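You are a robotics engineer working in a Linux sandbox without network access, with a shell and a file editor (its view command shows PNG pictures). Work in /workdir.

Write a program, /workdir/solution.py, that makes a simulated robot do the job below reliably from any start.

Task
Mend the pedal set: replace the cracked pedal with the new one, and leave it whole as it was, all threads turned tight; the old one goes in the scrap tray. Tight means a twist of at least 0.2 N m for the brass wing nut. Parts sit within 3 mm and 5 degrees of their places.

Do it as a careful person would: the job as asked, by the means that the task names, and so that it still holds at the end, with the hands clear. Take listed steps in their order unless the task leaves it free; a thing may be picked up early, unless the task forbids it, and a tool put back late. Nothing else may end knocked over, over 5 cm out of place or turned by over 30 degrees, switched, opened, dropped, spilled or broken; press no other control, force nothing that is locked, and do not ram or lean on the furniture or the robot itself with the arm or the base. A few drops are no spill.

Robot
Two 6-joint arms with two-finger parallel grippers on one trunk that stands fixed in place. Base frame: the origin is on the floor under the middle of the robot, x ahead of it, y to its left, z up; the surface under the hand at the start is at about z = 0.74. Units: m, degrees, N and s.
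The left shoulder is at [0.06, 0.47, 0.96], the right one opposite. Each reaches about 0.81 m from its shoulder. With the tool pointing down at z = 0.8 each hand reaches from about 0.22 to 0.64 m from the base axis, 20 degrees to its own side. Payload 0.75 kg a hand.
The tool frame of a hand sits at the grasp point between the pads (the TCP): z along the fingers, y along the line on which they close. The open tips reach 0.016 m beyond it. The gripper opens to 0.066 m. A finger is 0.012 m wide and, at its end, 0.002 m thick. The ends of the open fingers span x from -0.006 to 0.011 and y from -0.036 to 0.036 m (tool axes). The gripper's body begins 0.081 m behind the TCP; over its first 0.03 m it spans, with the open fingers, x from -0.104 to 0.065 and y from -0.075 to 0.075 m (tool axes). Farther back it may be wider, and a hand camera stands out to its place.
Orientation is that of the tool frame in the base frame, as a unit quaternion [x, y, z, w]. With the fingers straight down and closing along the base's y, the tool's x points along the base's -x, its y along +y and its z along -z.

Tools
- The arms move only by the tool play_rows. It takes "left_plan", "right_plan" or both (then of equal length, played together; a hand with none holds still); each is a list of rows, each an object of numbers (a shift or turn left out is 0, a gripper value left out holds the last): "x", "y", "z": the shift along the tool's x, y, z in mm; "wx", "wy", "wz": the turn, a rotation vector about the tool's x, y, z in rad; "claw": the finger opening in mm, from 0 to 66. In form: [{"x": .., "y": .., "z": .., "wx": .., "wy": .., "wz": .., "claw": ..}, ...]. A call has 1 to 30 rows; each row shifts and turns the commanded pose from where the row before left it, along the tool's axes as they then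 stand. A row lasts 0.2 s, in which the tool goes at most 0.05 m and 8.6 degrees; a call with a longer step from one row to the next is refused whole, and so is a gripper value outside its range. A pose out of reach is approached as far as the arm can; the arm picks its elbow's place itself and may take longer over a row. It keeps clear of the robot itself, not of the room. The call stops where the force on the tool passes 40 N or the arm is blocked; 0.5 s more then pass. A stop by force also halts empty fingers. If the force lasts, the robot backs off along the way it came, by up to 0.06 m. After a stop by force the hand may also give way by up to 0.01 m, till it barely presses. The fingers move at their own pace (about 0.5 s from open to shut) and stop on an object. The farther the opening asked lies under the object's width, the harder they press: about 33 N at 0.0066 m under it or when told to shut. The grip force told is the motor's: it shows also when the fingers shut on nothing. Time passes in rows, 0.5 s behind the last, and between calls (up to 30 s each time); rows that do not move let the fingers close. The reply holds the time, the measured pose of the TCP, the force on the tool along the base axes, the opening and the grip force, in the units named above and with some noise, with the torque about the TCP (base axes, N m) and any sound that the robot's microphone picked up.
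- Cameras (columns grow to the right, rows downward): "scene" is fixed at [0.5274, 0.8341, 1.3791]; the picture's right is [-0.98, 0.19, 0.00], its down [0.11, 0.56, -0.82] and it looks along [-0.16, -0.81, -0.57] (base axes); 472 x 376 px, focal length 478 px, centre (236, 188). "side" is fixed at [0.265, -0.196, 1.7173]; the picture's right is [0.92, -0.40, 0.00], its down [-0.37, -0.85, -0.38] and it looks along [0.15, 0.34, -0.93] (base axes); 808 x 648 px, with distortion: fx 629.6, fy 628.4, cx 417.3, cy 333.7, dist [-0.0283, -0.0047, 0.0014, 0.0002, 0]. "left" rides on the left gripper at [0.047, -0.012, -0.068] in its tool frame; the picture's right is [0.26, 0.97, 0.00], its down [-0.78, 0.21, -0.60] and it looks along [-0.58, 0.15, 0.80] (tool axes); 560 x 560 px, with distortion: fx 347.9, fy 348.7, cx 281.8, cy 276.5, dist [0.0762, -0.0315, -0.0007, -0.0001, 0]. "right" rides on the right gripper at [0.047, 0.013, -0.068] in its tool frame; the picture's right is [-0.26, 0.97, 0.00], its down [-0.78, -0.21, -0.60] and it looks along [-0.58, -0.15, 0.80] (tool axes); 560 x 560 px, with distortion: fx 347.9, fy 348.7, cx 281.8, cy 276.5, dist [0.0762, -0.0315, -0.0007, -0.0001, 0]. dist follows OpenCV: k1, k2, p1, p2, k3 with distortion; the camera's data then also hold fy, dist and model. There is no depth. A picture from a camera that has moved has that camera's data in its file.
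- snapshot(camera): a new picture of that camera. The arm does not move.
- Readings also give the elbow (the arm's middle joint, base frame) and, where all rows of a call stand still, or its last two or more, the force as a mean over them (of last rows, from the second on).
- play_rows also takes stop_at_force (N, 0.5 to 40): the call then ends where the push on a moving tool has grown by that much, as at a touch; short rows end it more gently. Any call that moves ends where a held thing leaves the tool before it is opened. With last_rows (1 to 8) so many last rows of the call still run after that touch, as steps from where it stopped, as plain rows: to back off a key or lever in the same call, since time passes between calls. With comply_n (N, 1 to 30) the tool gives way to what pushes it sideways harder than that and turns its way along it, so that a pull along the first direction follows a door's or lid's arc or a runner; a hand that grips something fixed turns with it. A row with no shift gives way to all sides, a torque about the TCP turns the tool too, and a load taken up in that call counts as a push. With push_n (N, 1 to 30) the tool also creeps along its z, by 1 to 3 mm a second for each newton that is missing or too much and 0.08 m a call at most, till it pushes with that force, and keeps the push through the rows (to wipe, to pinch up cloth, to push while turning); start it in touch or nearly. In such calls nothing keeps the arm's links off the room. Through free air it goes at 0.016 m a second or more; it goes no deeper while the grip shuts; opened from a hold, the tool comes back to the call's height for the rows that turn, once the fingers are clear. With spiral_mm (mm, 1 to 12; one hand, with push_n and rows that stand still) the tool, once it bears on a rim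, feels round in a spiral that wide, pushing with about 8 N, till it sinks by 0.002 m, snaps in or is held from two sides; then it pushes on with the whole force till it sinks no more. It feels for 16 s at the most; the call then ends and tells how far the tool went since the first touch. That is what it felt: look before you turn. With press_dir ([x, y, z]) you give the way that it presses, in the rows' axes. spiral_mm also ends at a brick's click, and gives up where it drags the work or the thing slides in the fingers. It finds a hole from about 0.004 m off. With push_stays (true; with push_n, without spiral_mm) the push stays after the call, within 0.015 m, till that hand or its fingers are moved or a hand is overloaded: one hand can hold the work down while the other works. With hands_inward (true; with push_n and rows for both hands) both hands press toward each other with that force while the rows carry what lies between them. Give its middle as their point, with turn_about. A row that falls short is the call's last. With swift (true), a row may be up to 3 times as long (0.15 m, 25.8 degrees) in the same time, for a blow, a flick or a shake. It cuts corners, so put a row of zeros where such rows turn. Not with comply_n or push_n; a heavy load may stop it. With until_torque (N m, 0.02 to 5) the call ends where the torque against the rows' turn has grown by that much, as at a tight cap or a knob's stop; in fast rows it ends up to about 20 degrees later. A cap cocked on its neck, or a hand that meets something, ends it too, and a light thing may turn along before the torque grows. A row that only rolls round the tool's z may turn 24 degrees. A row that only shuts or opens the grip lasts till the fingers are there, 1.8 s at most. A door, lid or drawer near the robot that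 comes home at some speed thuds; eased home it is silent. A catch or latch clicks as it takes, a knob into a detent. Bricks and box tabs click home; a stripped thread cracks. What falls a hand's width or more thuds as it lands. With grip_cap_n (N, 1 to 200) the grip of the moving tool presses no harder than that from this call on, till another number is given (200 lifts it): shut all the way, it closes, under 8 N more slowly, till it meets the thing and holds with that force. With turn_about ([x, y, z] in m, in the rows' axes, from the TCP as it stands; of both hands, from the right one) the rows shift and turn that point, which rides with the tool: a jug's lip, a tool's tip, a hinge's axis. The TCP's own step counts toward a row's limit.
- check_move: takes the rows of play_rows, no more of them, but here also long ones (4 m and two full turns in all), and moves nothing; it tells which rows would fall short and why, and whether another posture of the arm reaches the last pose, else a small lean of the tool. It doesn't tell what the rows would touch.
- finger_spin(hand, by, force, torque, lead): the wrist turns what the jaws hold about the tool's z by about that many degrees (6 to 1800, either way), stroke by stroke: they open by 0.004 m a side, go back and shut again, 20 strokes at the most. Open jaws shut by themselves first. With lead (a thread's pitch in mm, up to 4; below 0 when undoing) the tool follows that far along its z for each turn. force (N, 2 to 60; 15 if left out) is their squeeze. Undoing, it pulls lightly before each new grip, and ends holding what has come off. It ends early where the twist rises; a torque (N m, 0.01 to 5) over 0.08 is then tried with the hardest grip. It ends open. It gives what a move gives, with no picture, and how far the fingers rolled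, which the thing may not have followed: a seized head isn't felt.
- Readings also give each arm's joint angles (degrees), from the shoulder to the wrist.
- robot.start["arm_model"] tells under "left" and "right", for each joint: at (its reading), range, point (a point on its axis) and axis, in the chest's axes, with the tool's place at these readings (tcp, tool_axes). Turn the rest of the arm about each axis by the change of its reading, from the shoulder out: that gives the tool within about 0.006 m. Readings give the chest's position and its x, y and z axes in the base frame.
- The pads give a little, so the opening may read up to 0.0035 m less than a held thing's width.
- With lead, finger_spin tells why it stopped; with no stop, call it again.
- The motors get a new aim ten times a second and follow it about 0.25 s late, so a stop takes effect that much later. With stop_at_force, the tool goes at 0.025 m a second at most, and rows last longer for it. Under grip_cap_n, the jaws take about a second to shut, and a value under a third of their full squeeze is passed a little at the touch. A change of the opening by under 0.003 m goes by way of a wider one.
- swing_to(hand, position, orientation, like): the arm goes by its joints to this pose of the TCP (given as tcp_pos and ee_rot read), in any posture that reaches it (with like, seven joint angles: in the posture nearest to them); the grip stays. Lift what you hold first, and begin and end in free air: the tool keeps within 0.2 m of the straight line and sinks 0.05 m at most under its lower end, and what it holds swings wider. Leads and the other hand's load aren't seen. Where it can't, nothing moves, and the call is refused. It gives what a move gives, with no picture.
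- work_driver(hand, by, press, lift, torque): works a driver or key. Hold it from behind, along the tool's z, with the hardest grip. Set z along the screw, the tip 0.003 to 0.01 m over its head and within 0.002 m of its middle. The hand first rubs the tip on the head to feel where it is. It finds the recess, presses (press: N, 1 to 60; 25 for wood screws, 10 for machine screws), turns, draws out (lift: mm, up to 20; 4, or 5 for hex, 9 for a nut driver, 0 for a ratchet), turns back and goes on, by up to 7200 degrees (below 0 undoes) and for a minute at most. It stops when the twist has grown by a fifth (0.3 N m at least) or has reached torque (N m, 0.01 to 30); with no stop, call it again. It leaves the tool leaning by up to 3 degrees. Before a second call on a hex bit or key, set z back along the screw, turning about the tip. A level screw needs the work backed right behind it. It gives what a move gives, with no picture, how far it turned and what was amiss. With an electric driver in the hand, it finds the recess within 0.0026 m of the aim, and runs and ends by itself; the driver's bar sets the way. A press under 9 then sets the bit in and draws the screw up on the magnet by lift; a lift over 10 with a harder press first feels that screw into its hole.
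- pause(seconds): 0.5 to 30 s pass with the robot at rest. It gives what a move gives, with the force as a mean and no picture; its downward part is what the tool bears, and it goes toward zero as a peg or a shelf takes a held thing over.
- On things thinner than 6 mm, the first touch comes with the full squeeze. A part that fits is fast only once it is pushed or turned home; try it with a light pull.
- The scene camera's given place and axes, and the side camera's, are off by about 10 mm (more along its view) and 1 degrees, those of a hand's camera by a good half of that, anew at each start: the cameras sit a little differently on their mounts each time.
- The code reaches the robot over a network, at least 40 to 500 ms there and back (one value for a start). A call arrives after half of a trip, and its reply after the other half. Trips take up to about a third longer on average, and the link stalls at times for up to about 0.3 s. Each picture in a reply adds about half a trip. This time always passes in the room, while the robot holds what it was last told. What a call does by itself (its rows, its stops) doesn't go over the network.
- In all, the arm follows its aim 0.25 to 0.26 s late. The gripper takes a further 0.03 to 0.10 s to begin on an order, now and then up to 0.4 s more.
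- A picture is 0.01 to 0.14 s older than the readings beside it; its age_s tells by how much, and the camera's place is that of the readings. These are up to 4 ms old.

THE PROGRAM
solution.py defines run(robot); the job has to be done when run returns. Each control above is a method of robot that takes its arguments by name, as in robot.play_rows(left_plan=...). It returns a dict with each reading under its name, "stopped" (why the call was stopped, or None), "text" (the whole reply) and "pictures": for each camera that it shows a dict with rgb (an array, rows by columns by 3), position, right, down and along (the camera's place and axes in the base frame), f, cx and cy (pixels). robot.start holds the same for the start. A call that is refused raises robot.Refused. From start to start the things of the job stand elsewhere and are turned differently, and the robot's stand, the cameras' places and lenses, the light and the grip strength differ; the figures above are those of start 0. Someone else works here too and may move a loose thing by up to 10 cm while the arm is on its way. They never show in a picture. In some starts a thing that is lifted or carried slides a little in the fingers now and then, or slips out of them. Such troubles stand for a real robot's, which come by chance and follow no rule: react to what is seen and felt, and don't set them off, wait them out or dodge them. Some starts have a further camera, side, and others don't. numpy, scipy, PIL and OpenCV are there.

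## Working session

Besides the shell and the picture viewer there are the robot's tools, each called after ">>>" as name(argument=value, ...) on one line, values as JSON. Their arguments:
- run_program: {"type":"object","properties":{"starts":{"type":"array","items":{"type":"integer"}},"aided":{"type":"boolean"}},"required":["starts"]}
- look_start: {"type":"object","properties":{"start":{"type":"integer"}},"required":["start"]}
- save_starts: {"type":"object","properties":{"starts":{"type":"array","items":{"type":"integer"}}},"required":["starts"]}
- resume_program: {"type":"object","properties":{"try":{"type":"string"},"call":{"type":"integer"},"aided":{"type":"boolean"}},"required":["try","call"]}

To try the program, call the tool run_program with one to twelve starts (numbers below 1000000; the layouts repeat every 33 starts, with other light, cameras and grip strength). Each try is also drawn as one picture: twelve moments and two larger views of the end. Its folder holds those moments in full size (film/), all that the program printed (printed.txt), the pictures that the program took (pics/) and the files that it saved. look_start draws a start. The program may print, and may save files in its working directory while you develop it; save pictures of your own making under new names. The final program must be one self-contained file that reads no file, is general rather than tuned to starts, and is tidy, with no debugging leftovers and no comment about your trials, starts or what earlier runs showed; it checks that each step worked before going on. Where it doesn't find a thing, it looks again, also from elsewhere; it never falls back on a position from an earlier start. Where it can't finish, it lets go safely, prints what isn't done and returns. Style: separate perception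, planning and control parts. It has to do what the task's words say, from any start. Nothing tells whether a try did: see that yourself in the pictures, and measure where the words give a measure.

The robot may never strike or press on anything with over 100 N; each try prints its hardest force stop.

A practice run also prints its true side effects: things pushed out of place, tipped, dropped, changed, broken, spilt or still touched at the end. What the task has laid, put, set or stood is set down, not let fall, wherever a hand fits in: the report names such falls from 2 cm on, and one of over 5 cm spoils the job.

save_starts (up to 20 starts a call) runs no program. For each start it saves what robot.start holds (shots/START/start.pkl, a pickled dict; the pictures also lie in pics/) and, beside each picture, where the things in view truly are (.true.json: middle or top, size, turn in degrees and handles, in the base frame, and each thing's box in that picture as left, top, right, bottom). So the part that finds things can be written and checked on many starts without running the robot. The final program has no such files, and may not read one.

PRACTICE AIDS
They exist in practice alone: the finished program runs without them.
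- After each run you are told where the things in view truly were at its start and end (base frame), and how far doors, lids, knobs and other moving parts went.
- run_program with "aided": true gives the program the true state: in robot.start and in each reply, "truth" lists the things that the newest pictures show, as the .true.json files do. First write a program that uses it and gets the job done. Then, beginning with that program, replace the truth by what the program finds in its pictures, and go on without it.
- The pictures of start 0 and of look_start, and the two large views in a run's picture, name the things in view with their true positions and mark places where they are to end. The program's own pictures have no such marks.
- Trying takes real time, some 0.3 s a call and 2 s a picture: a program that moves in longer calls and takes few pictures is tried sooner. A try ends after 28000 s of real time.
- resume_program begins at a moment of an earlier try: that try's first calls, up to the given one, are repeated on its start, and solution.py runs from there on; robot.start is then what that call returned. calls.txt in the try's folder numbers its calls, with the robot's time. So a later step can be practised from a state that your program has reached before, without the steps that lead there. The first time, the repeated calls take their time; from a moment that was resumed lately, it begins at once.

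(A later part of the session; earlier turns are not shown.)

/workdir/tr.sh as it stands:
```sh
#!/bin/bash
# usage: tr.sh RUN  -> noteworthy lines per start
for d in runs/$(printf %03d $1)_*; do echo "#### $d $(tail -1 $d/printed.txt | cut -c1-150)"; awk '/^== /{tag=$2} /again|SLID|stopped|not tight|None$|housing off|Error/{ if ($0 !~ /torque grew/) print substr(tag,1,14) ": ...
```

>>> run_program(starts=[33,34,35,36,37,38,39,40,41,42,43,44])

```text
start 33: the program ran to its end; ended at 1530 s after 926 calls; force stops 0; side effects: none; picture: runs/039_start33/film.png
truly, at the start (base frame, m): pedal housing middle [0.452, 0.285, 0.783], turned -80.0 degrees; left pedal middle [0.411, 0.345, 0.779], turned -80.0 degrees; middle pedal middle [0.423, 0.28, 0.779], turned -80.0 degrees; new pedal middle [0.591, 0.002, 0.75], turned 20.0 degrees; housing cover middle [0.452, 0.285, 0.815], turned -80.0 degrees; brass wing nut middle [0.454, 0.379, 0.822], turned -80.0 degrees; brass wing nut middle [0.487, 0.198, 0.822], turned -80.0 degrees; cracked pedal middle [0.435, 0.215, 0.779], turned -80.0 degrees; brass scrap top [0.427, -0.202, 0.744], turned -90.0 degrees; felt hammer head middle [0.339, 0.565, 0.779], turned -90.0 degrees; felt hammer head middle [0.339, 0.597, 0.779], turned -90.0 degrees; hammer rest rail middle [0.432, 0.492, 0.748], turned -1.0 degrees; felt hammer head middle [0.339, 0.629, 0.779], turned -90.0 degrees; scrap tray middle [0.427, -0.202, 0.754], turned -90.0 degrees; felt hammer head middle [0.339, 0.661, 0.779], turned -90.0 degrees; head rack middle [0.335, 0.645, 0.761], turned -90.0 degrees
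truly, at the end (base frame, m): pedal housing middle [0.452, 0.284, 0.783], turned -80.0 degrees; left pedal middle [0.411, 0.345, 0.779], turned -80.0 degrees; middle pedal middle [0.423, 0.279, 0.779], turned -80.0 degrees; new pedal middle [0.435, 0.213, 0.779], turned -80.0 degrees; housing cover middle [0.453, 0.284, 0.815], turned -80.0 degrees; brass wing nut middle [0.454, 0.378, 0.822], turned -180.0 degrees; brass wing nut middle [0.487, 0.197, 0.822], turned 125.0 degrees; cracked pedal middle [0.427, -0.201, 0.754], turned -90.0 degrees; brass scrap top [0.427, -0.202, 0.744], turned -90.0 degrees; felt hammer head middle [0.339, 0.565, 0.779], turned -90.0 degrees; felt hammer head middle [0.339, 0.597, 0.779], turned -90.0 degrees; white mailer left front ear middle [0.268, -0.464, 0.741], turned to -0.0 degrees (shut 90.0, open 0.0); felt hammer head middle [0.339, 0.629, 0.779], turned -90.0 degrees; white mailer left outer wall middle [0.355, -0.457, 0.741], turned to -0.0 degrees (shut 90.0, open 0.0); white mailer left wall top middle [0.355, -0.425, 0.741], turned to 0.0 degrees (shut 90.0, open 0.0); hammer rest rail middle [0.432, 0.492, 0.748], turned -1.0 degrees
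truly, parts that move: white mailer left front ear turns from 90 (shut) to 0 (open) degrees: -0 at the start, -0 to -0 on the way, -0 at the end; white mailer left outer wall turns from 90 (shut) to 0 (open) degrees: -0 at the start, -0 to -0 on the way, -0 at the end; white mailer left wall top turns from 90 (shut) to 0 (open) degrees: 0 at the start, 0 to 0 on the way, 0 at the end; white mailer left inner wall turns from 90 (shut) to 0 (open) degrees: 0 at the start, 0 to 0 on the way, 0 at the end; white mailer front wall turns from 90 (shut) to 0 (open) degrees: 0 at the start, 0 to 0 on the way, 0 at the end; white mailer left back ear turns from 90 (shut) to 0 (open) degrees: 0 at the start, 0 to 0 on the way, 0 at the end; white mailer left lid wing turns from 90 (shut) to 0 (open) degrees: 0 at the start, 0 to 0 on the way, 0 at the end
done 926 t 1530

start 34: the program ran to its end; ended at 1694 s after 985 calls; force stops 0; side effects: none; picture: runs/039_start34/film.png
truly, at the start (base frame, m): pedal housing middle [0.46, 0.134, 0.783], turned -148.0 degrees; left pedal middle [0.5, 0.195, 0.779], turned -148.0 degrees; middle pedal middle [0.444, 0.159, 0.779], turned -148.0 degrees; new pedal middle [0.476, -0.07, 0.75], turned 73.0 degrees; housing cover middle [0.46, 0.134, 0.815], turned -148.0 degrees; brass wing nut middle [0.547, 0.168, 0.822], turned -148.0 degrees; brass wing nut middle [0.392, 0.07, 0.822], turned -148.0 degrees; cracked pedal middle [0.388, 0.124, 0.779], turned -148.0 degrees; brass scrap top [0.427, -0.202, 0.744], turned -90.0 degrees; scrap tray middle [0.427, -0.202, 0.754], turned -90.0 degrees; hammer rest rail middle [0.432, 0.492, 0.748], turned -1.0 degrees; felt hammer head middle [0.339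, 0.565, 0.779], turned -90.0 degrees; felt hammer head middle [0.339, 0.597, 0.779], turned -90.0 degrees; felt hammer head middle [0.339, 0.629, 0.779], turned -90.0 degrees; white mailer left inner wall middle [0.355, -0.393, 0.741], turned to 0.0 degrees (shut 90.0, open 0.0); felt hammer head middle [0.339, 0.661, 0.779], turned -90.0 degrees
truly, at the end (base frame, m): pedal housing middle [0.461, 0.135, 0.783], turned -148.0 degrees; left pedal middle [0.502, 0.196, 0.779], turned -148.0 degrees; middle pedal middle [0.445, 0.161, 0.779], turned -148.0 degrees; new pedal middle [0.388, 0.125, 0.779], turned -148.0 degrees; housing cover middle [0.461, 0.135, 0.815], turned -148.0 degrees; brass wing nut middle [0.548, 0.169, 0.822], turned 78.0 degrees; brass wing nut middle [0.393, 0.071, 0.822], turned 56.0 degrees; cracked pedal middle [0.429, -0.201, 0.754], turned -90.0 degrees; brass scrap top [0.427, -0.202, 0.744], turned -90.0 degrees; felt hammer head middle [0.339, 0.565, 0.779], turned -90.0 degrees; felt hammer head middle [0.339, 0.597, 0.779], turned -90.0 degrees; white mailer left front ear middle [0.268, -0.464, 0.741], turned to -0.0 degrees (shut 90.0, open 0.0); white mailer left outer wall middle [0.355, -0.457, 0.741], turned to -0.0 degrees (shut 90.0, open 0.0); white mailer left wall top middle [0.355, -0.425, 0.741], turned to 0.0 degrees (shut 90.0, open 0.0); felt hammer head middle [0.339, 0.629, 0.779], turned -90.0 degrees; white mailer left inner wall middle [0.355, -0.393, 0.741], turned to 0.0 degrees (shut 90.0, open 0.0)
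truly, parts that move: white mailer left inner wall turns from 90 (shut) to 0 (open) degrees: 0 at the start, 0 to 0 on the way, 0 at the end; white mailer left front ear turns from 90 (shut) to 0 (open) degrees: -0 at the start, -0 to -0 on the way, -0 at the end; white mailer left outer wall turns from 90 (shut) to 0 (open) degrees: -0 at the start, -0 to -0 on the way, -0 at the end; white mailer left wall top turns from 90 (shut) to 0 (open) degrees: 0 at the start, 0 to 0 on the way, 0 at the end; white mailer front wall turns from 90 (shut) to 0 (open) degrees: 0 at the start, 0 to 0 on the way, 0 at the end; white mailer left back ear turns from 90 (shut) to 0 (open) degrees: 0 at the start, 0 to 0 on the way, 0 at the end
done 985 t 1694

start 35: the program ran to its end; ended at 1775 s after 943 calls; force stops 0; side effects: none; picture: runs/039_start35/film.png
truly, at the start (base frame, m): pedal housing middle [0.437, 0.146, 0.783], turned -125.0 degrees; left pedal middle [0.452, 0.217, 0.779], turned -125.0 degrees; middle pedal middle [0.413, 0.163, 0.779], turned -125.0 degrees; new pedal middle [0.453, -0.074, 0.75], turned -82.0 degrees; housing cover middle [0.438, 0.146, 0.815], turned -125.0 degrees; brass wing nut middle [0.505, 0.211, 0.822], turned -125.0 degrees; brass wing nut middle [0.399, 0.061, 0.822], turned -125.0 degrees; cracked pedal middle [0.375, 0.109, 0.779], turned -125.0 degrees; brass scrap top [0.427, -0.252, 0.744], turned -90.0 degrees; scrap tray middle [0.427, -0.252, 0.754], turned -90.0 degrees; leaflet middle [0.74, 0.013, 0.873], turned -85.0 degrees; hammer rest rail middle [0.432, 0.442, 0.748], turned -1.0 degrees; white mailer left inner wall middle [0.355, -0.443, 0.741], turned to 0.0 degrees (shut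 90.0, open 0.0)
truly, at the end (base frame, m): pedal housing middle [0.435, 0.144, 0.783], turned -126.0 degrees; left pedal middle [0.45, 0.216, 0.779], turned -125.0 degrees; middle pedal middle [0.411, 0.162, 0.779], turned -125.0 degrees; new pedal middle [0.373, 0.108, 0.779], turned -125.0 degrees; housing cover middle [0.436, 0.145, 0.815], turned -125.0 degrees; brass wing nut middle [0.503, 0.209, 0.822], turned -22.0 degrees; brass wing nut middle [0.397, 0.059, 0.822], turned -99.0 degrees; cracked pedal middle [0.427, -0.252, 0.754], turned -90.0 degrees; brass scrap top [0.427, -0.252, 0.744], turned -90.0 degrees; felt hammer head middle [0.339, 0.515, 0.779], turned -90.0 degrees; felt hammer head middle [0.339, 0.547, 0.779], turned -90.0 degrees; felt hammer head middle [0.339, 0.579, 0.779], turned -90.0 degrees; white mailer left front ear middle [0.268, -0.514, 0.741], turned to -0.0 degrees (shut 90.0, open 0.0); felt hammer head middle [0.339, 0.611, 0.779], turned -90.0 degrees; white mailer left wall top middle [0.355, -0.475, 0.741], turned to 0.0 degrees (shut 90.0, open 0.0); white mailer left inner wall middle [0.355, -0.443, 0.741], turned to 0.0 degrees (shut 90.0, open 0.0)
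truly, parts that move: white mailer left inner wall turns from 90 (shut) to 0 (open) degrees: 0 at the start, 0 to 0 on the way, 0 at the end; white mailer left front ear turns from 90 (shut) to 0 (open) degrees: -0 at the start, -0 to -0 on the way, -0 at the end; white mailer left wall top turns from 90 (shut) to 0 (open) degrees: 0 at the start, 0 to 0 on the way, 0 at the end; white mailer left outer wall turns from 90 (shut) to 0 (open) degrees: -0 at the start, -0 to -0 on the way, -0 at the end; white mailer left back ear turns from 90 (shut) to 0 (open) degrees: 0 at the start, 0 to 0 on the way, 0 at the end; white mailer front wall turns from 90 (shut) to 0 (open) degrees: 0 at the start, 0 to 0 on the way, 0 at the end
done 943 t 1774

start 36: the program ran to its end; ended at 1489 s after 925 calls; force stops 0; side effects: none; picture: runs/039_start36/film.png
truly, at the start (base frame, m): pedal housing middle [0.428, 0.1, 0.783], turned -70.0 degrees; left pedal middle [0.377, 0.153, 0.779], turned -70.0 degrees; middle pedal middle [0.4, 0.09, 0.779], turned -70.0 degrees; new pedal middle [0.54, -0.176, 0.75], turned 39.0 degrees; housing cover middle [0.428, 0.101, 0.815], turned -70.0 degrees; brass wing nut middle [0.414, 0.193, 0.822], turned -70.0 degrees; brass wing nut middle [0.476, 0.02, 0.822], turned -70.0 degrees; cracked pedal middle [0.422, 0.028, 0.779], turned -70.0 degrees; brass scrap top [0.477, -0.352, 0.744], turned -90.0 degrees; felt hammer head middle [0.388, 0.415, 0.779], turned -90.0 degrees; hammer rest rail middle [0.482, 0.342, 0.748], turned -1.0 degrees; felt hammer head middle [0.388, 0.447, 0.779], turned -90.0 degrees; felt hammer head middle [0.388, 0.479, 0.779], turned -90.0 degrees; felt hammer head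 middle [0.388, 0.511, 0.779], turned -90.0 degrees; head rack middle [0.384, 0.495, 0.761], turned -90.0 degrees; felt hammer head middle [0.388, 0.543, 0.779], turned -90.0 degrees
truly, at the end (base frame, m): pedal housing middle [0.429, 0.098, 0.783], turned -69.0 degrees; left pedal middle [0.378, 0.15, 0.779], turned -69.0 degrees; middle pedal middle [0.402, 0.087, 0.779], turned -70.0 degrees; new pedal middle [0.425, 0.026, 0.779], turned -70.0 degrees; housing cover middle [0.429, 0.099, 0.815], turned -70.0 degrees; brass wing nut middle [0.414, 0.191, 0.822], turned -145.0 degrees; brass wing nut middle [0.479, 0.018, 0.822], turned -44.0 degrees; cracked pedal middle [0.48, -0.35, 0.754], turned -90.0 degrees; brass scrap top [0.477, -0.352, 0.744], turned -90.0 degrees; felt hammer head middle [0.388, 0.415, 0.779], turned -90.0 degrees; felt hammer head middle [0.388, 0.543, 0.779], turned -90.0 degrees; felt hammer head middle [0.388, 0.575, 0.779], turned -90.0 degrees; head rack middle [0.384, 0.495, 0.761], turned -90.0 degrees; white mailer left inner wall middle [0.405, -0.543, 0.741], turned to 0.0 degrees (shut 90.0, open 0.0); white mailer left front ear middle [0.319, -0.614, 0.741], turned to -0.0 degrees (shut 90.0, open 0.0); white mailer left wall top middle [0.405, -0.575, 0.741], turned to 0.0 degrees (shut 90.0, open 0.0)
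truly, parts that move: white mailer left inner wall turns from 90 (shut) to 0 (open) degrees: 0 at the start, 0 to 0 on the way, 0 at the end; white mailer left front ear turns from 90 (shut) to 0 (open) degrees: -0 at the start, -0 to -0 on the way, -0 at the end; white mailer left wall top turns from 90 (shut) to 0 (open) degrees: 0 at the start, 0 to 0 on the way, 0 at the end; white mailer left outer wall turns from 90 (shut) to 0 (open) degrees: -0 at the start, -0 to -0 on the way, -0 at the end; white mailer left back ear turns from 90 (shut) to 0 (open) degrees: 0 at the start, 0 to 0 on the way, 0 at the end; white mailer front wall turns from 90 (shut) to 0 (open) degrees: 0 at the start, 0 to 0 on the way, 0 at the end
done 925 t 1489

start 37: the program ran to its end; ended at 1675 s after 835 calls; force stops 0; side effects: none; picture: runs/039_start37/film.png
truly, at the start (base frame, m): pedal housing middle [0.434, 0.152, 0.783], turned -68.0 degrees; left pedal middle [0.381, 0.202, 0.779], turned -68.0 degrees; middle pedal middle [0.406, 0.14, 0.779], turned -68.0 degrees; new pedal middle [0.442, -0.088, 0.75], turned -112.0 degrees; housing cover middle [0.434, 0.152, 0.815], turned -68.0 degrees; brass wing nut middle [0.416, 0.244, 0.822], turned -68.0 degrees; brass wing nut middle [0.485, 0.073, 0.822], turned -68.0 degrees; cracked pedal middle [0.431, 0.079, 0.779], turned -68.0 degrees; brass scrap top [0.427, -0.252, 0.744], turned -90.0 degrees; scrap tray middle [0.427, -0.252, 0.754], turned -90.0 degrees; felt hammer head middle [0.339, 0.515, 0.779], turned -90.0 degrees; hammer rest rail middle [0.432, 0.442, 0.748], turned -1.0 degrees; felt hammer head middle [0.339, 0.547, 0.779], turned -90.0 degrees; felt hammer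 head middle [0.339, 0.579, 0.779], turned -90.0 degrees; felt hammer head middle [0.339, 0.611, 0.779], turned -90.0 degrees; head rack middle [0.335, 0.595, 0.761], turned -90.0 degrees
truly, at the end (base frame, m): pedal housing middle [0.434, 0.152, 0.783], turned -68.0 degrees; left pedal middle [0.381, 0.203, 0.779], turned -68.0 degrees; middle pedal middle [0.406, 0.141, 0.779], turned -68.0 degrees; new pedal middle [0.432, 0.079, 0.779], turned -68.0 degrees; housing cover middle [0.434, 0.152, 0.815], turned -68.0 degrees; brass wing nut middle [0.416, 0.244, 0.822], turned 35.0 degrees; brass wing nut middle [0.486, 0.074, 0.822], turned -42.0 degrees; cracked pedal middle [0.43, -0.251, 0.754], turned -90.0 degrees; brass scrap top [0.427, -0.252, 0.744], turned -90.0 degrees; felt hammer head middle [0.339, 0.515, 0.779], turned -90.0 degrees; felt hammer head middle [0.339, 0.547, 0.779], turned -90.0 degrees; felt hammer head middle [0.339, 0.579, 0.779], turned -90.0 degrees; white mailer left wall top middle [0.355, -0.475, 0.741], turned to 0.0 degrees (shut 90.0, open 0.0); white mailer left inner wall middle [0.355, -0.443, 0.741], turned to 0.0 degrees (shut 90.0, open 0.0); felt hammer head middle [0.339, 0.611, 0.779], turned -90.0 degrees; white mailer left front ear middle [0.268, -0.514, 0.741], turned to -0.0 degrees (shut 90.0, open 0.0)
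truly, parts that move: white mailer left wall top turns from 90 (shut) to 0 (open) degrees: 0 at the start, 0 to 0 on the way, 0 at the end; white mailer left front ear turns from 90 (shut) to 0 (open) degrees: -0 at the start, -0 to -0 on the way, -0 at the end; white mailer left inner wall turns from 90 (shut) to 0 (open) degrees: 0 at the start, 0 to 0 on the way, 0 at the end; white mailer left outer wall turns from 90 (shut) to 0 (open) degrees: -0 at the start, -0 to -0 on the way, -0 at the end; white mailer left back ear turns from 90 (shut) to 0 (open) degrees: 0 at the start, 0 to 0 on the way, 0 at the end; white mailer front wall turns from 90 (shut) to 0 (open) degrees: 0 at the start, 0 to 0 on the way, 0 at the end
done 835 t 1675

start 38: the program ran to its end; ended at 1512 s after 900 calls; force stops 0; side effects: none; picture: runs/039_start38/film.png
truly, at the start (base frame, m): pedal housing middle [0.502, 0.134, 0.783], turned -76.0 degrees; left pedal middle [0.457, 0.191, 0.779], turned -76.0 degrees; middle pedal middle [0.473, 0.127, 0.779], turned -76.0 degrees; new pedal middle [0.374, -0.079, 0.75], turned -80.0 degrees; housing cover middle [0.502, 0.134, 0.815], turned -76.0 degrees; brass wing nut middle [0.498, 0.228, 0.822], turned -76.0 degrees; brass wing nut middle [0.541, 0.049, 0.822], turned -76.0 degrees; cracked pedal middle [0.489, 0.062, 0.779], turned -76.0 degrees; brass scrap top [0.427, -0.252, 0.744], turned -90.0 degrees; scrap tray middle [0.427, -0.252, 0.754], turned -90.0 degrees; hammer rest rail middle [0.432, 0.442, 0.748], turned -1.0 degrees; felt hammer head middle [0.338, 0.515, 0.779], turned -90.0 degrees; felt hammer head middle [0.338, 0.547, 0.779], turned -90.0 degrees; leaflet middle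 [0.733, 0.138, 0.873], turned -88.0 degrees; felt hammer head middle [0.338, 0.579, 0.779], turned -90.0 degrees
truly, at the end (base frame, m): pedal housing middle [0.501, 0.135, 0.783], turned -76.0 degrees; left pedal middle [0.456, 0.192, 0.779], turned -76.0 degrees; middle pedal middle [0.472, 0.128, 0.779], turned -76.0 degrees; new pedal middle [0.487, 0.064, 0.779], turned -77.0 degrees; housing cover middle [0.501, 0.134, 0.815], turned -76.0 degrees; brass wing nut middle [0.496, 0.228, 0.822], turned 27.0 degrees; brass wing nut middle [0.54, 0.049, 0.822], turned -47.0 degrees; cracked pedal middle [0.427, -0.253, 0.754], turned -90.0 degrees; brass scrap top [0.428, -0.255, 0.744], turned -90.0 degrees; felt hammer head middle [0.338, 0.515, 0.779], turned -90.0 degrees; felt hammer head middle [0.338, 0.547, 0.779], turned -90.0 degrees; felt hammer head middle [0.338, 0.579, 0.779], turned -90.0 degrees; felt hammer head middle [0.338, 0.611, 0.779], turned -90.0 degrees; white mailer left wall top middle [0.355, -0.475, 0.741], turned to 0.0 degrees (shut 90.0, open 0.0); white mailer left front ear middle [0.268, -0.514, 0.741], turned to -0.0 degrees (shut 90.0, open 0.0); white mailer left inner wall middle [0.355, -0.443, 0.741], turned to 0.0 degrees (shut 90.0, open 0.0)
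truly, parts that move: white mailer left front ear turns from 90 (shut) to 0 (open) degrees: -0 at the start, -0 to -0 on the way, -0 at the end; white mailer left wall top turns from 90 (shut) to 0 (open) degrees: 0 at the start, 0 to 0 on the way, 0 at the end; white mailer left inner wall turns from 90 (shut) to 0 (open) degrees: 0 at the start, 0 to 0 on the way, 0 at the end; white mailer left outer wall turns from 90 (shut) to 0 (open) degrees: -0 at the start, -0 to -0 on the way, -0 at the end; white mailer left back ear turns from 90 (shut) to 0 (open) degrees: 0 at the start, 0 to 0 on the way, 0 at the end; white mailer front wall turns from 90 (shut) to 0 (open) degrees: 0 at the start, 0 to 0 on the way, 0 at the end
done 900 t 1512

start 39: the program ran to its end; ended at 1721 s after 853 calls; force stops 0; side effects: none; picture: runs/039_start39/film.png
truly, at the start (base frame, m): pedal housing middle [0.449, 0.031, 0.783], turned -120.0 degrees; left pedal middle [0.456, 0.103, 0.779], turned -120.0 degrees; middle pedal middle [0.423, 0.045, 0.779], turned -120.0 degrees; new pedal middle [0.47, -0.21, 0.75], turned -106.0 degrees; housing cover middle [0.45, 0.03, 0.815], turned -120.0 degrees; brass wing nut middle [0.511, 0.102, 0.822], turned -120.0 degrees; brass wing nut middle [0.42, -0.058, 0.822], turned -120.0 degrees; cracked pedal middle [0.391, -0.012, 0.779], turned -120.0 degrees; brass scrap top [0.477, -0.352, 0.744], turned -90.0 degrees; scrap tray middle [0.477, -0.352, 0.754], turned -90.0 degrees; felt hammer head middle [0.389, 0.415, 0.779], turned -90.0 degrees; hammer rest rail middle [0.482, 0.342, 0.748], turned -1.0 degrees; felt hammer head middle [0.389, 0.447, 0.779], turned -90.0 degrees; felt hammer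 head middle [0.389, 0.479, 0.779], turned -90.0 degrees; head rack middle [0.385, 0.495, 0.761], turned -90.0 degrees; white mailer left inner wall middle [0.405, -0.543, 0.741], turned to 0.0 degrees (shut 90.0, open 0.0)
truly, at the end (base frame, m): pedal housing middle [0.449, 0.028, 0.783], turned -120.0 degrees; left pedal middle [0.456, 0.101, 0.779], turned -119.0 degrees; middle pedal middle [0.423, 0.043, 0.779], turned -119.0 degrees; new pedal middle [0.39, -0.016, 0.779], turned -119.0 degrees; housing cover middle [0.449, 0.029, 0.815], turned -119.0 degrees; brass wing nut middle [0.51, 0.099, 0.822], turned -21.0 degrees; brass wing nut middle [0.419, -0.061, 0.822], turned -107.0 degrees; cracked pedal middle [0.48, -0.352, 0.754], turned -90.0 degrees; brass scrap top [0.477, -0.351, 0.744], turned -90.0 degrees; felt hammer head middle [0.389, 0.447, 0.779], turned -90.0 degrees; felt hammer head middle [0.389, 0.415, 0.779], turned -90.0 degrees; head rack middle [0.385, 0.495, 0.761], turned -90.0 degrees; white mailer left inner wall middle [0.405, -0.543, 0.741], turned to 0.0 degrees (shut 90.0, open 0.0); white mailer left front ear middle [0.318, -0.614, 0.741], turned to -0.0 degrees (shut 90.0, open 0.0); white mailer left wall top middle [0.405, -0.575, 0.741], turned to 0.0 degrees (shut 90.0, open 0.0); white mailer left outer wall middle [0.405, -0.607, 0.741], turned to -0.0 degrees (shut 90.0, open 0.0)
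truly, parts that move: white mailer left inner wall turns from 90 (shut) to 0 (open) degrees: 0 at the start, 0 to 0 on the way, 0 at the end; white mailer left front ear turns from 90 (shut) to 0 (open) degrees: -0 at the start, -0 to -0 on the way, -0 at the end; white mailer left wall top turns from 90 (shut) to 0 (open) degrees: 0 at the start, 0 to 0 on the way, 0 at the end; white mailer left outer wall turns from 90 (shut) to 0 (open) degrees: -0 at the start, -0 to -0 on the way, -0 at the end; white mailer left back ear turns from 90 (shut) to 0 (open) degrees: 0 at the start, 0 to 0 on the way, 0 at the end; white mailer front wall turns from 90 (shut) to 0 (open) degrees: 0 at the start, 0 to 0 on the way, 0 at the end
done 853 t 1720

start 40: the program ran to its end; ended at 1626 s after 1013 calls; force stops 0; side effects: none; picture: runs/039_start40/film.png
truly, at the start (base frame, m): pedal housing middle [0.464, 0.279, 0.783], turned -146.0 degrees; left pedal middle [0.503, 0.34, 0.779], turned -146.0 degrees; middle pedal middle [0.448, 0.303, 0.779], turned -146.0 degrees; new pedal middle [0.522, 0.039, 0.75], turned -74.0 degrees; housing cover middle [0.465, 0.278, 0.815], turned -146.0 degrees; brass wing nut middle [0.551, 0.314, 0.822], turned -146.0 degrees; brass wing nut middle [0.398, 0.212, 0.822], turned -146.0 degrees; cracked pedal middle [0.393, 0.267, 0.779], turned -146.0 degrees; brass scrap top [0.477, -0.202, 0.744], turned -90.0 degrees; felt hammer head middle [0.389, 0.565, 0.779], turned -90.0 degrees; felt hammer head middle [0.389, 0.597, 0.779], turned -90.0 degrees; hammer rest rail middle [0.482, 0.492, 0.748], turned -1.0 degrees; scrap tray middle [0.477, -0.202, 0.754], turned -90.0 degrees; felt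 hammer head middle [0.389, 0.629, 0.779], turned -90.0 degrees; felt hammer head middle [0.389, 0.661, 0.779], turned -90.0 degrees; head rack middle [0.385, 0.645, 0.761], turned -90.0 degrees
truly, at the end (base frame, m): pedal housing middle [0.466, 0.279, 0.783], turned -146.0 degrees; left pedal middle [0.505, 0.341, 0.779], turned -146.0 degrees; middle pedal middle [0.45, 0.304, 0.779], turned -146.0 degrees; new pedal middle [0.395, 0.267, 0.779], turned -146.0 degrees; housing cover middle [0.466, 0.278, 0.815], turned -146.0 degrees; brass wing nut middle [0.553, 0.315, 0.822], turned 141.0 degrees; brass wing nut middle [0.4, 0.213, 0.822], turned -120.0 degrees; cracked pedal middle [0.479, -0.204, 0.754], turned -90.0 degrees; brass scrap top [0.477, -0.204, 0.744], turned -90.0 degrees; white mailer left front ear middle [0.318, -0.464, 0.741], turned to -0.0 degrees (shut 90.0, open 0.0); felt hammer head middle [0.389, 0.565, 0.779], turned -90.0 degrees; felt hammer head middle [0.389, 0.597, 0.779], turned -90.0 degrees; white mailer left outer wall middle [0.405, -0.457, 0.741], turned to -0.0 degrees (shut 90.0, open 0.0); white mailer left wall top middle [0.405, -0.425, 0.741], turned to 0.0 degrees (shut 90.0, open 0.0); white mailer front wall middle [0.317, -0.58, 0.741], turned to 0.0 degrees (shut 90.0, open 0.0); white mailer left inner wall middle [0.405, -0.393, 0.741], turned to 0.0 degrees (shut 90.0, open 0.0)
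truly, parts that move: white mailer left front ear turns from 90 (shut) to 0 (open) degrees: -0 at the start, -0 to -0 on the way, -0 at the end; white mailer left outer wall turns from 90 (shut) to 0 (open) degrees: -0 at the start, -0 to -0 on the way, -0 at the end; white mailer left wall top turns from 90 (shut) to 0 (open) degrees: 0 at the start, 0 to 0 on the way, 0 at the end; white mailer front wall turns from 90 (shut) to 0 (open) degrees: 0 at the start, 0 to 0 on the way, 0 at the end; white mailer left inner wall turns from 90 (shut) to 0 (open) degrees: 0 at the start, 0 to 0 on the way, 0 at the end; white mailer left back ear turns from 90 (shut) to 0 (open) degrees: 0 at the start, 0 to 0 on the way, 0 at the end
done 1013 t 1626

start 41: the program ran to its end; ended at 1631 s after 998 calls; force stops 0; side effects: none; picture: runs/039_start41/film.png
truly, at the start (base frame, m): pedal housing middle [0.539, 0.15, 0.783], turned -84.0 degrees; left pedal middle [0.503, 0.213, 0.779], turned -84.0 degrees; middle pedal middle [0.51, 0.147, 0.779], turned -84.0 degrees; new pedal middle [0.542, -0.055, 0.75], turned -103.0 degrees; housing cover middle [0.539, 0.15, 0.815], turned -84.0 degrees; brass wing nut middle [0.548, 0.244, 0.822], turned -84.0 degrees; brass wing nut middle [0.567, 0.06, 0.822], turned -84.0 degrees; cracked pedal middle [0.516, 0.081, 0.779], turned -84.0 degrees; brass scrap top [0.55, -0.214, 0.744], turned 81.0 degrees; felt hammer head middle [0.439, 0.465, 0.779], turned -90.0 degrees; felt hammer head middle [0.439, 0.497, 0.779], turned -90.0 degrees; scrap tray middle [0.55, -0.214, 0.754], turned 81.0 degrees; hammer rest rail middle [0.532, 0.392, 0.748], turned -1.0 degrees; felt hammer head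 middle [0.439, 0.529, 0.779], turned -90.0 degrees; felt hammer head middle [0.439, 0.561, 0.779], turned -90.0 degrees; head rack middle [0.435, 0.545, 0.761], turned -90.0 degrees
truly, at the end (base frame, m): pedal housing middle [0.539, 0.151, 0.783], turned -85.0 degrees; left pedal middle [0.504, 0.214, 0.779], turned -85.0 degrees; middle pedal middle [0.51, 0.148, 0.779], turned -85.0 degrees; new pedal middle [0.515, 0.082, 0.779], turned -85.0 degrees; housing cover middle [0.54, 0.15, 0.815], turned -85.0 degrees; brass wing nut middle [0.55, 0.244, 0.822], turned 31.0 degrees; brass wing nut middle [0.566, 0.061, 0.822], turned -75.0 degrees; cracked pedal middle [0.552, -0.215, 0.754], turned -100.0 degrees; brass scrap top [0.55, -0.214, 0.744], turned 81.0 degrees; felt hammer head middle [0.439, 0.497, 0.779], turned -90.0 degrees; felt hammer head middle [0.439, 0.465, 0.779], turned -90.0 degrees; felt hammer head middle [0.439, 0.529, 0.779], turned -90.0 degrees; felt hammer head middle [0.439, 0.561, 0.779], turned -90.0 degrees; white mailer left front ear middle [0.368, -0.564, 0.741], turned to -0.0 degrees (shut 90.0, open 0.0); felt hammer head middle [0.439, 0.593, 0.779], turned -90.0 degrees; head rack middle [0.435, 0.545, 0.761], turned -90.0 degrees
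truly, parts that move: white mailer left inner wall turns from 90 (shut) to 0 (open) degrees: 0 at the start, 0 to 0 on the way, 0 at the end; white mailer left wall top turns from 90 (shut) to 0 (open) degrees: 0 at the start, 0 to 0 on the way, 0 at the end; white mailer left outer wall turns from 90 (shut) to 0 (open) degrees: -0 at the start, -0 to -0 on the way, -0 at the end; white mailer left back ear turns from 90 (shut) to 0 (open) degrees: 0 at the start, 0 to 0 on the way, 0 at the end; white mailer left lid wing turns from 90 (shut) to 0 (open) degrees: 0 at the start, 0 to 0 on the way, 0 at the end; white mailer left front ear turns from 90 (shut) to 0 (open) degrees: -0 at the start, -0 to -0 on the way, -0 at the end; white mailer front wall turns from 90 (shut) to 0 (open) degrees: 0 at the start, 0 to 0 on the way, 0 at the end
done 998 t 1631

start 42: the program ran to its end; ended at 1780 s after 957 calls; force stops 0; side effects: none; picture: runs/039_start42/film.png
truly, at the start (base frame, m): pedal housing middle [0.438, 0.132, 0.783], turned -134.0 degrees; left pedal middle [0.462, 0.2, 0.779], turned -134.0 degrees; middle pedal middle [0.416, 0.153, 0.779], turned -134.0 degrees; new pedal middle [0.368, -0.069, 0.75], turned -89.0 degrees; housing cover middle [0.438, 0.132, 0.815], turned -134.0 degrees; brass wing nut middle [0.515, 0.185, 0.822], turned -134.0 degrees; brass wing nut middle [0.387, 0.053, 0.822], turned -134.0 degrees; cracked pedal middle [0.37, 0.105, 0.779], turned -134.0 degrees; brass scrap top [0.427, -0.202, 0.744], turned -90.0 degrees; scrap tray middle [0.427, -0.202, 0.754], turned -90.0 degrees; white mailer left inner wall middle [0.355, -0.393, 0.741], turned to 0.0 degrees (shut 90.0, open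 0.0); hammer rest rail middle [0.432, 0.492, 0.748], turned -1.0 degrees; felt hammer head middle [0.339, 0.565, 0.779], turned -90.0 degrees; white mailer left wall top middle [0.355, -0.425, 0.741], turned to 0.0 degrees (shut 90.0, open 0.0); felt hammer head middle [0.339, 0.597, 0.779], turned -90.0 degrees
truly, at the end (base frame, m): pedal housing middle [0.437, 0.132, 0.783], turned -134.0 degrees; left pedal middle [0.462, 0.2, 0.779], turned -134.0 degrees; middle pedal middle [0.416, 0.152, 0.779], turned -135.0 degrees; new pedal middle [0.369, 0.103, 0.779], turned -134.0 degrees; housing cover middle [0.438, 0.131, 0.815], turned -134.0 degrees; brass wing nut middle [0.514, 0.185, 0.822], turned 153.0 degrees; brass wing nut middle [0.386, 0.053, 0.822], turned -124.0 degrees; cracked pedal middle [0.429, -0.202, 0.754], turned -90.0 degrees; brass scrap top [0.427, -0.202, 0.744], turned -90.0 degrees; felt hammer head middle [0.339, 0.565, 0.779], turned -90.0 degrees; felt hammer head middle [0.339, 0.597, 0.779], turned -90.0 degrees; white mailer left front ear middle [0.268, -0.464, 0.741], turned to -0.0 degrees (shut 90.0, open 0.0); white mailer left outer wall middle [0.355, -0.457, 0.741], turned to -0.0 degrees (shut 90.0, open 0.0); white mailer left wall top middle [0.355, -0.425, 0.741], turned to 0.0 degrees (shut 90.0, open 0.0); felt hammer head middle [0.339, 0.629, 0.779], turned -90.0 degrees; white mailer left inner wall middle [0.355, -0.393, 0.741], turned to 0.0 degrees (shut 90.0, open 0.0)
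truly, parts that move: white mailer left inner wall turns from 90 (shut) to 0 (open) degrees: 0 at the start, 0 to 0 on the way, 0 at the end; white mailer left wall top turns from 90 (shut) to 0 (open) degrees: 0 at the start, 0 to 0 on the way, 0 at the end; white mailer left front ear turns from 90 (shut) to 0 (open) degrees: -0 at the start, -0 to -0 on the way, -0 at the end; white mailer left outer wall turns from 90 (shut) to 0 (open) degrees: -0 at the start, -0 to -0 on the way, -0 at the end; white mailer front wall turns from 90 (shut) to 0 (open) degrees: 0 at the start, 0 to 0 on the way, 0 at the end; white mailer left back ear turns from 90 (shut) to 0 (open) degrees: 0 at the start, 0 to 0 on the way, 0 at the end
done 957 t 1780

start 43: the program ran to its end; ended at 1516 s after 951 calls; force stops 0; side effects: none; picture: runs/039_start43/film.png
truly, at the start (base frame, m): pedal housing middle [0.473, 0.098, 0.783], turned -55.0 degrees; left pedal middle [0.41, 0.135, 0.779], turned -55.0 degrees; middle pedal middle [0.449, 0.081, 0.779], turned -55.0 degrees; new pedal middle [0.449, -0.152, 0.75], turned -87.0 degrees; housing cover middle [0.473, 0.098, 0.815], turned -55.0 degrees; brass wing nut middle [0.434, 0.184, 0.822], turned -55.0 degrees; brass wing nut middle [0.541, 0.034, 0.822], turned -55.0 degrees; cracked pedal middle [0.487, 0.027, 0.779], turned -55.0 degrees; brass scrap top [0.527, -0.302, 0.744], turned -90.0 degrees; hammer shank middle [0.461, 0.75, 0.802], turned -90.0 degrees; felt hammer head middle [0.438, 0.625, 0.779], turned -90.0 degrees; shank stand middle [0.437, 0.79, 0.755], turned -90.0 degrees; felt hammer head middle [0.438, 0.593, 0.779], turned -90.0 degrees; scrap tray middle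 [0.527, -0.302, 0.754], turned -90.0 degrees; felt hammer head middle [0.438, 0.561, 0.779], turned -90.0 degrees; felt hammer head middle [0.438, 0.529, 0.779], turned -90.0 degrees
truly, at the end (base frame, m): pedal housing middle [0.474, 0.097, 0.783], turned -54.0 degrees; left pedal middle [0.411, 0.133, 0.779], turned -54.0 degrees; middle pedal middle [0.45, 0.079, 0.779], turned -54.0 degrees; new pedal middle [0.489, 0.026, 0.779], turned -54.0 degrees; housing cover middle [0.474, 0.098, 0.815], turned -54.0 degrees; brass wing nut middle [0.435, 0.182, 0.822], turned 67.0 degrees; brass wing nut middle [0.543, 0.033, 0.822], turned -42.0 degrees; cracked pedal middle [0.527, -0.3, 0.754], turned -90.0 degrees; brass scrap top [0.527, -0.302, 0.744], turned -90.0 degrees; felt hammer head middle [0.438, 0.497, 0.779], turned -90.0 degrees; felt hammer head middle [0.438, 0.465, 0.779], turned -90.0 degrees; felt hammer head middle [0.438, 0.529, 0.779], turned -90.0 degrees; felt hammer head middle [0.438, 0.561, 0.779], turned -90.0 degrees; white mailer left front ear middle [0.369, -0.564, 0.741], turned to -0.0 degrees (shut 90.0, open 0.0); felt hammer head middle [0.438, 0.593, 0.779], turned -90.0 degrees; head rack middle [0.434, 0.545, 0.761], turned -90.0 degrees
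truly, parts that move: white mailer left front ear turns from 90 (shut) to 0 (open) degrees: -0 at the start, -0 to -0 on the way, -0 at the end; white mailer left inner wall turns from 90 (shut) to 0 (open) degrees: 0 at the start, 0 to 0 on the way, 0 at the end; white mailer left wall top turns from 90 (shut) to 0 (open) degrees: 0 at the start, 0 to 0 on the way, 0 at the end; white mailer left outer wall turns from 90 (shut) to 0 (open) degrees: -0 at the start, -0 to -0 on the way, -0 at the end; white mailer front wall turns from 90 (shut) to 0 (open) degrees: 0 at the start, 0 to 0 on the way, 0 at the end; white mailer left back ear turns from 90 (shut) to 0 (open) degrees: 0 at the start, 0 to 0 on the way, 0 at the end
done 951 t 1516

start 44: the program ran to its end; ended at 1794 s after 938 calls; force stops 0; side effects: none; picture: runs/039_start44/film.png
truly, at the start (base frame, m): pedal housing middle [0.44, 0.079, 0.783], turned -61.0 degrees; left pedal middle [0.382, 0.123, 0.779], turned -61.0 degrees; middle pedal middle [0.414, 0.065, 0.779], turned -61.0 degrees; new pedal middle [0.384, -0.145, 0.75], turned -95.0 degrees; housing cover middle [0.44, 0.079, 0.815], turned -61.0 degrees; brass wing nut middle [0.412, 0.169, 0.822], turned -61.0 degrees; brass wing nut middle [0.5, 0.007, 0.822], turned -61.0 degrees; cracked pedal middle [0.445, 0.007, 0.779], turned -61.0 degrees; brass scrap top [0.427, -0.302, 0.744], turned -90.0 degrees; scrap tray middle [0.427, -0.302, 0.754], turned -90.0 degrees; hammer rest rail middle [0.432, 0.392, 0.748], turned -1.0 degrees; felt hammer head middle [0.338, 0.465, 0.779], turned -90.0 degrees; leaflet middle [0.739, -0.061, 0.873], turned -89.0 degrees
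truly, at the end (base frame, m): pedal housing middle [0.44, 0.081, 0.783], turned -61.0 degrees; left pedal middle [0.382, 0.124, 0.779], turned -61.0 degrees; middle pedal middle [0.415, 0.066, 0.779], turned -61.0 degrees; new pedal middle [0.446, 0.009, 0.779], turned -61.0 degrees; housing cover middle [0.442, 0.08, 0.815], turned -61.0 degrees; brass wing nut middle [0.411, 0.17, 0.822], turned 165.0 degrees; brass wing nut middle [0.501, 0.009, 0.822], turned -38.0 degrees; cracked pedal middle [0.429, -0.303, 0.754], turned -90.0 degrees; brass scrap top [0.427, -0.302, 0.744], turned -90.0 degrees; felt hammer head middle [0.338, 0.561, 0.779], turned -90.0 degrees; felt hammer head middle [0.338, 0.593, 0.779], turned -90.0 degrees; head rack middle [0.334, 0.545, 0.761], turned -90.0 degrees; white mailer left inner wall middle [0.355, -0.493, 0.741], turned to 0.0 degrees (shut 90.0, open 0.0); white mailer left wall top middle [0.355, -0.525, 0.741], turned to 0.0 degrees (shut 90.0, open 0.0); felt hammer head middle [0.338, 0.625, 0.779], turned -90.0 degrees; white mailer left front ear middle [0.269, -0.564, 0.741], turned to -0.0 degrees (shut 90.0, open 0.0)
truly, parts that move: white mailer left inner wall turns from 90 (shut) to 0 (open) degrees: 0 at the start, 0 to 0 on the way, 0 at the end; white mailer left front ear turns from 90 (shut) to 0 (open) degrees: -0 at the start, -0 to -0 on the way, -0 at the end; white mailer left back ear turns from 90 (shut) to 0 (open) degrees: 0 at the start, 0 to 0 on the way, 0 at the end; white mailer front wall turns from 90 (shut) to 0 (open) degrees: 0 at the start, 0 to 0 on the way, 0 at the end; white mailer back wall turns from 90 (shut) to 0 (open) degrees: -0 at the start, -0 to -0 on the way,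 -0 at the end; white mailer left wall top turns from 90 (shut) to 0 (open) degrees: 0 at the start, 0 to 0 on the way, 0 at the end; white mailer left outer wall turns from 90 (shut) to 0 (open) degrees: -0 at the start, -0 to -0 on the way, -0 at the end; white mailer left lid wing turns from 90 (shut) to 0 (open) degrees: 0 at the start, 0 to 0 on the way, 0 at the end
done 938 t 1793
```

```bash
cd /workdir && ./tr.sh 39 130
```

```text
#### runs/039_start33 done 926 t 1530
arrange:again: the new pedal was not where it had been
arrange: housing off [-0.02  0.25  0.    0.    0.   -5.  ]
restore: housing off [ 1.16 -1.78  0.    0.   -0.   -1.18]
restore: housing off [ 0.62  0.08  0.    0.   -0.   -4.3 ]
strokes 12 12
#### runs/039_start34 done 985 t 1694
arrange: housing off [ -4.08   5.6    0.     0.     0.   -91.61]
arrange: housing off [0.05 1.4  0.   0.   0.   5.08]
restore: housing off [-1.11 -0.7  -0.    0.    0.   -0.16]
strokes 12 12
#### runs/039_start35 done 943 t 1774
arrange:  held firm 0.60 38 [ 0.14 -0.   -0.66 -0.35 -5.09  1.15] slid 0.81 59 [-3.15 -0.36  2.73  1.94  1.19 -1.08] SLID
arrange:  held firm 0.49 37 [ 0.23 -0.21  0.26 -0.55  2.84 -1.76] slid 0.66 50 [ 0.31 -0.21  0.2  -1.08  3.32 -0.86] SLID
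arrange: housing off [  -7.52    3.21    0.      0.      0.   -124.12]
arrange: housing off [-3.81  1.99  0.    0.    0.   11.36]
put_in_newpeda:again: the new pedal was not where it had been
restore: housing off [  3.49   0.02   0.    -0.    -0.   -34.36]
restore: housing off [ 1.53 -0.16  0.   -0.   -0.   -2.13]
strokes 13 12
#### runs/039_start36 done 925 t 1489
arrange: housing off [ 3.29 -4.35  0.    0.    0.   -8.23]
arrange: housing off [-0.89  1.73  0.    0.    0.   -2.11]
put_in_newpeda:  held firm 0.55 40 [-0.23  0.17 -0.17 -1.27  3.21 -6.87] slid 0.81 59 [-0.55 -0.02  1.79 -0.13 56.23  1.85] SLID
restore: housing off [1.49 0.   0.   0.   0.   4.79]
strokes 12 12
#### runs/039_start37 done 835 t 1675
arrange: housing off [-0.75 -1.34  0.    0.    0.   -5.19]
restore: housing off [-0.13  0.49 -0.    0.    0.    0.32]
strokes 12 12
#### runs/039_start38 done 900 t 1512
arrange: housing off [-2.34 -0.81  0.    0.    0.    1.36]
restore: housing off [-4.16  3.91  0.   -0.   -0.    8.37]
restore: housing off [-0.49 -0.62  0.   -0.   -0.   -0.73]
strokes 13 12
#### runs/039_start39 done 853 t 1720
arrange: housing off [ -1.96   0.08   0.     0.     0.   -17.5 ]
take_off_leftn:  held firm 0.44 20 [ 0.89 -0.12 -1.81  0.61 -2.36 -7.28] slid 0.94 44 [ -3.06   0.    -2.45   0.69 -27.61 -50.27] SLID
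restore: housing off [ 1.55  0.62  0.    0.   -0.    2.29]
strokes 12 12
#### runs/039_start40 done 1013 t 1626
arrange:again: the fingers did not get the new pedal
arrange: housing off [  -8.94    4.3     0.      0.      0.   -202.47]
arrange: housing off [0.55 1.47 0.   0.   0.   8.43]
restore: housing off [  4.77  -0.61   0.    -0.     0.   115.21]
restore: housing off [-1.31  0.19  0.   -0.    0.    2.2 ]
strokes 12 12
#### runs/039_start41 done 998 t 1631
arrange:  [57] stopped in row 10 (right hand): the held thing left the tool; the commanded pose is now the measured one
arrange:again: the new pedal is not where it should be
arrange: housing off [ -3.19  -0.52   0.     0.     0.   -12.72]
take_off_right:again: the right nut is not where it should be
restore: housing off [-0.04  0.98  0.    0.    0.   -8.42]
strokes 12 12
#### runs/039_start42 done 957 t 1780
arrange: housing off [  -8.17    1.93    0.      0.      0.   -116.25]
arrange: housing off [-1.37  0.86  0.    0.    0.   -1.67]
take_off_bar:  held firm 0.83 64 [-0.34 -0.02 -0.79 -1.55 -3.43  2.3 ] slid 0.99 81 [-4.17  0.17  1.13 -1.07 -9.84  5.97] SLID
restore: housing off [-2.42  0.16  0.   -0.    0.    3.28]
restore: housing off [-3.21  2.07  0.   -0.    0.   -4.91]
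restore: housing off [ 0.52  0.51  0.   -0.    0.    4.13]
strokes 12 12
#### runs/039_start43 done 951 t 1516
arrange: housing off [-3.49  2.75  0.    0.    0.   -0.53]
put_in_newpeda:again: the new pedal was not where it had been
restore: housing off [-0.39  1.3   0.   -0.   -0.   18.14]
restore: housing off [-0.38  0.49  0.    0.   -0.   14.38]
strokes 13 12
#### runs/039_start44 done 938 t 1793
arrange:  held firm 0.69 40 [-0.06 -0.19  0.19  2.06 -4.04 -2.7 ] slid 0.88 50 [  0.18  -0.42   1.8    1.27 -27.05  -8.33] SLID
arrange: housing off [-0.48  0.09  0.    0.    0.   -3.14]
put_in_newpeda:again: the new pedal was not where it had been
put_in_newpeda:again: the fingers do not get round the new pedal
restore: housing off [-0.64  1.15  0.   -0.    0.    9.9 ]
strokes 12 12
```

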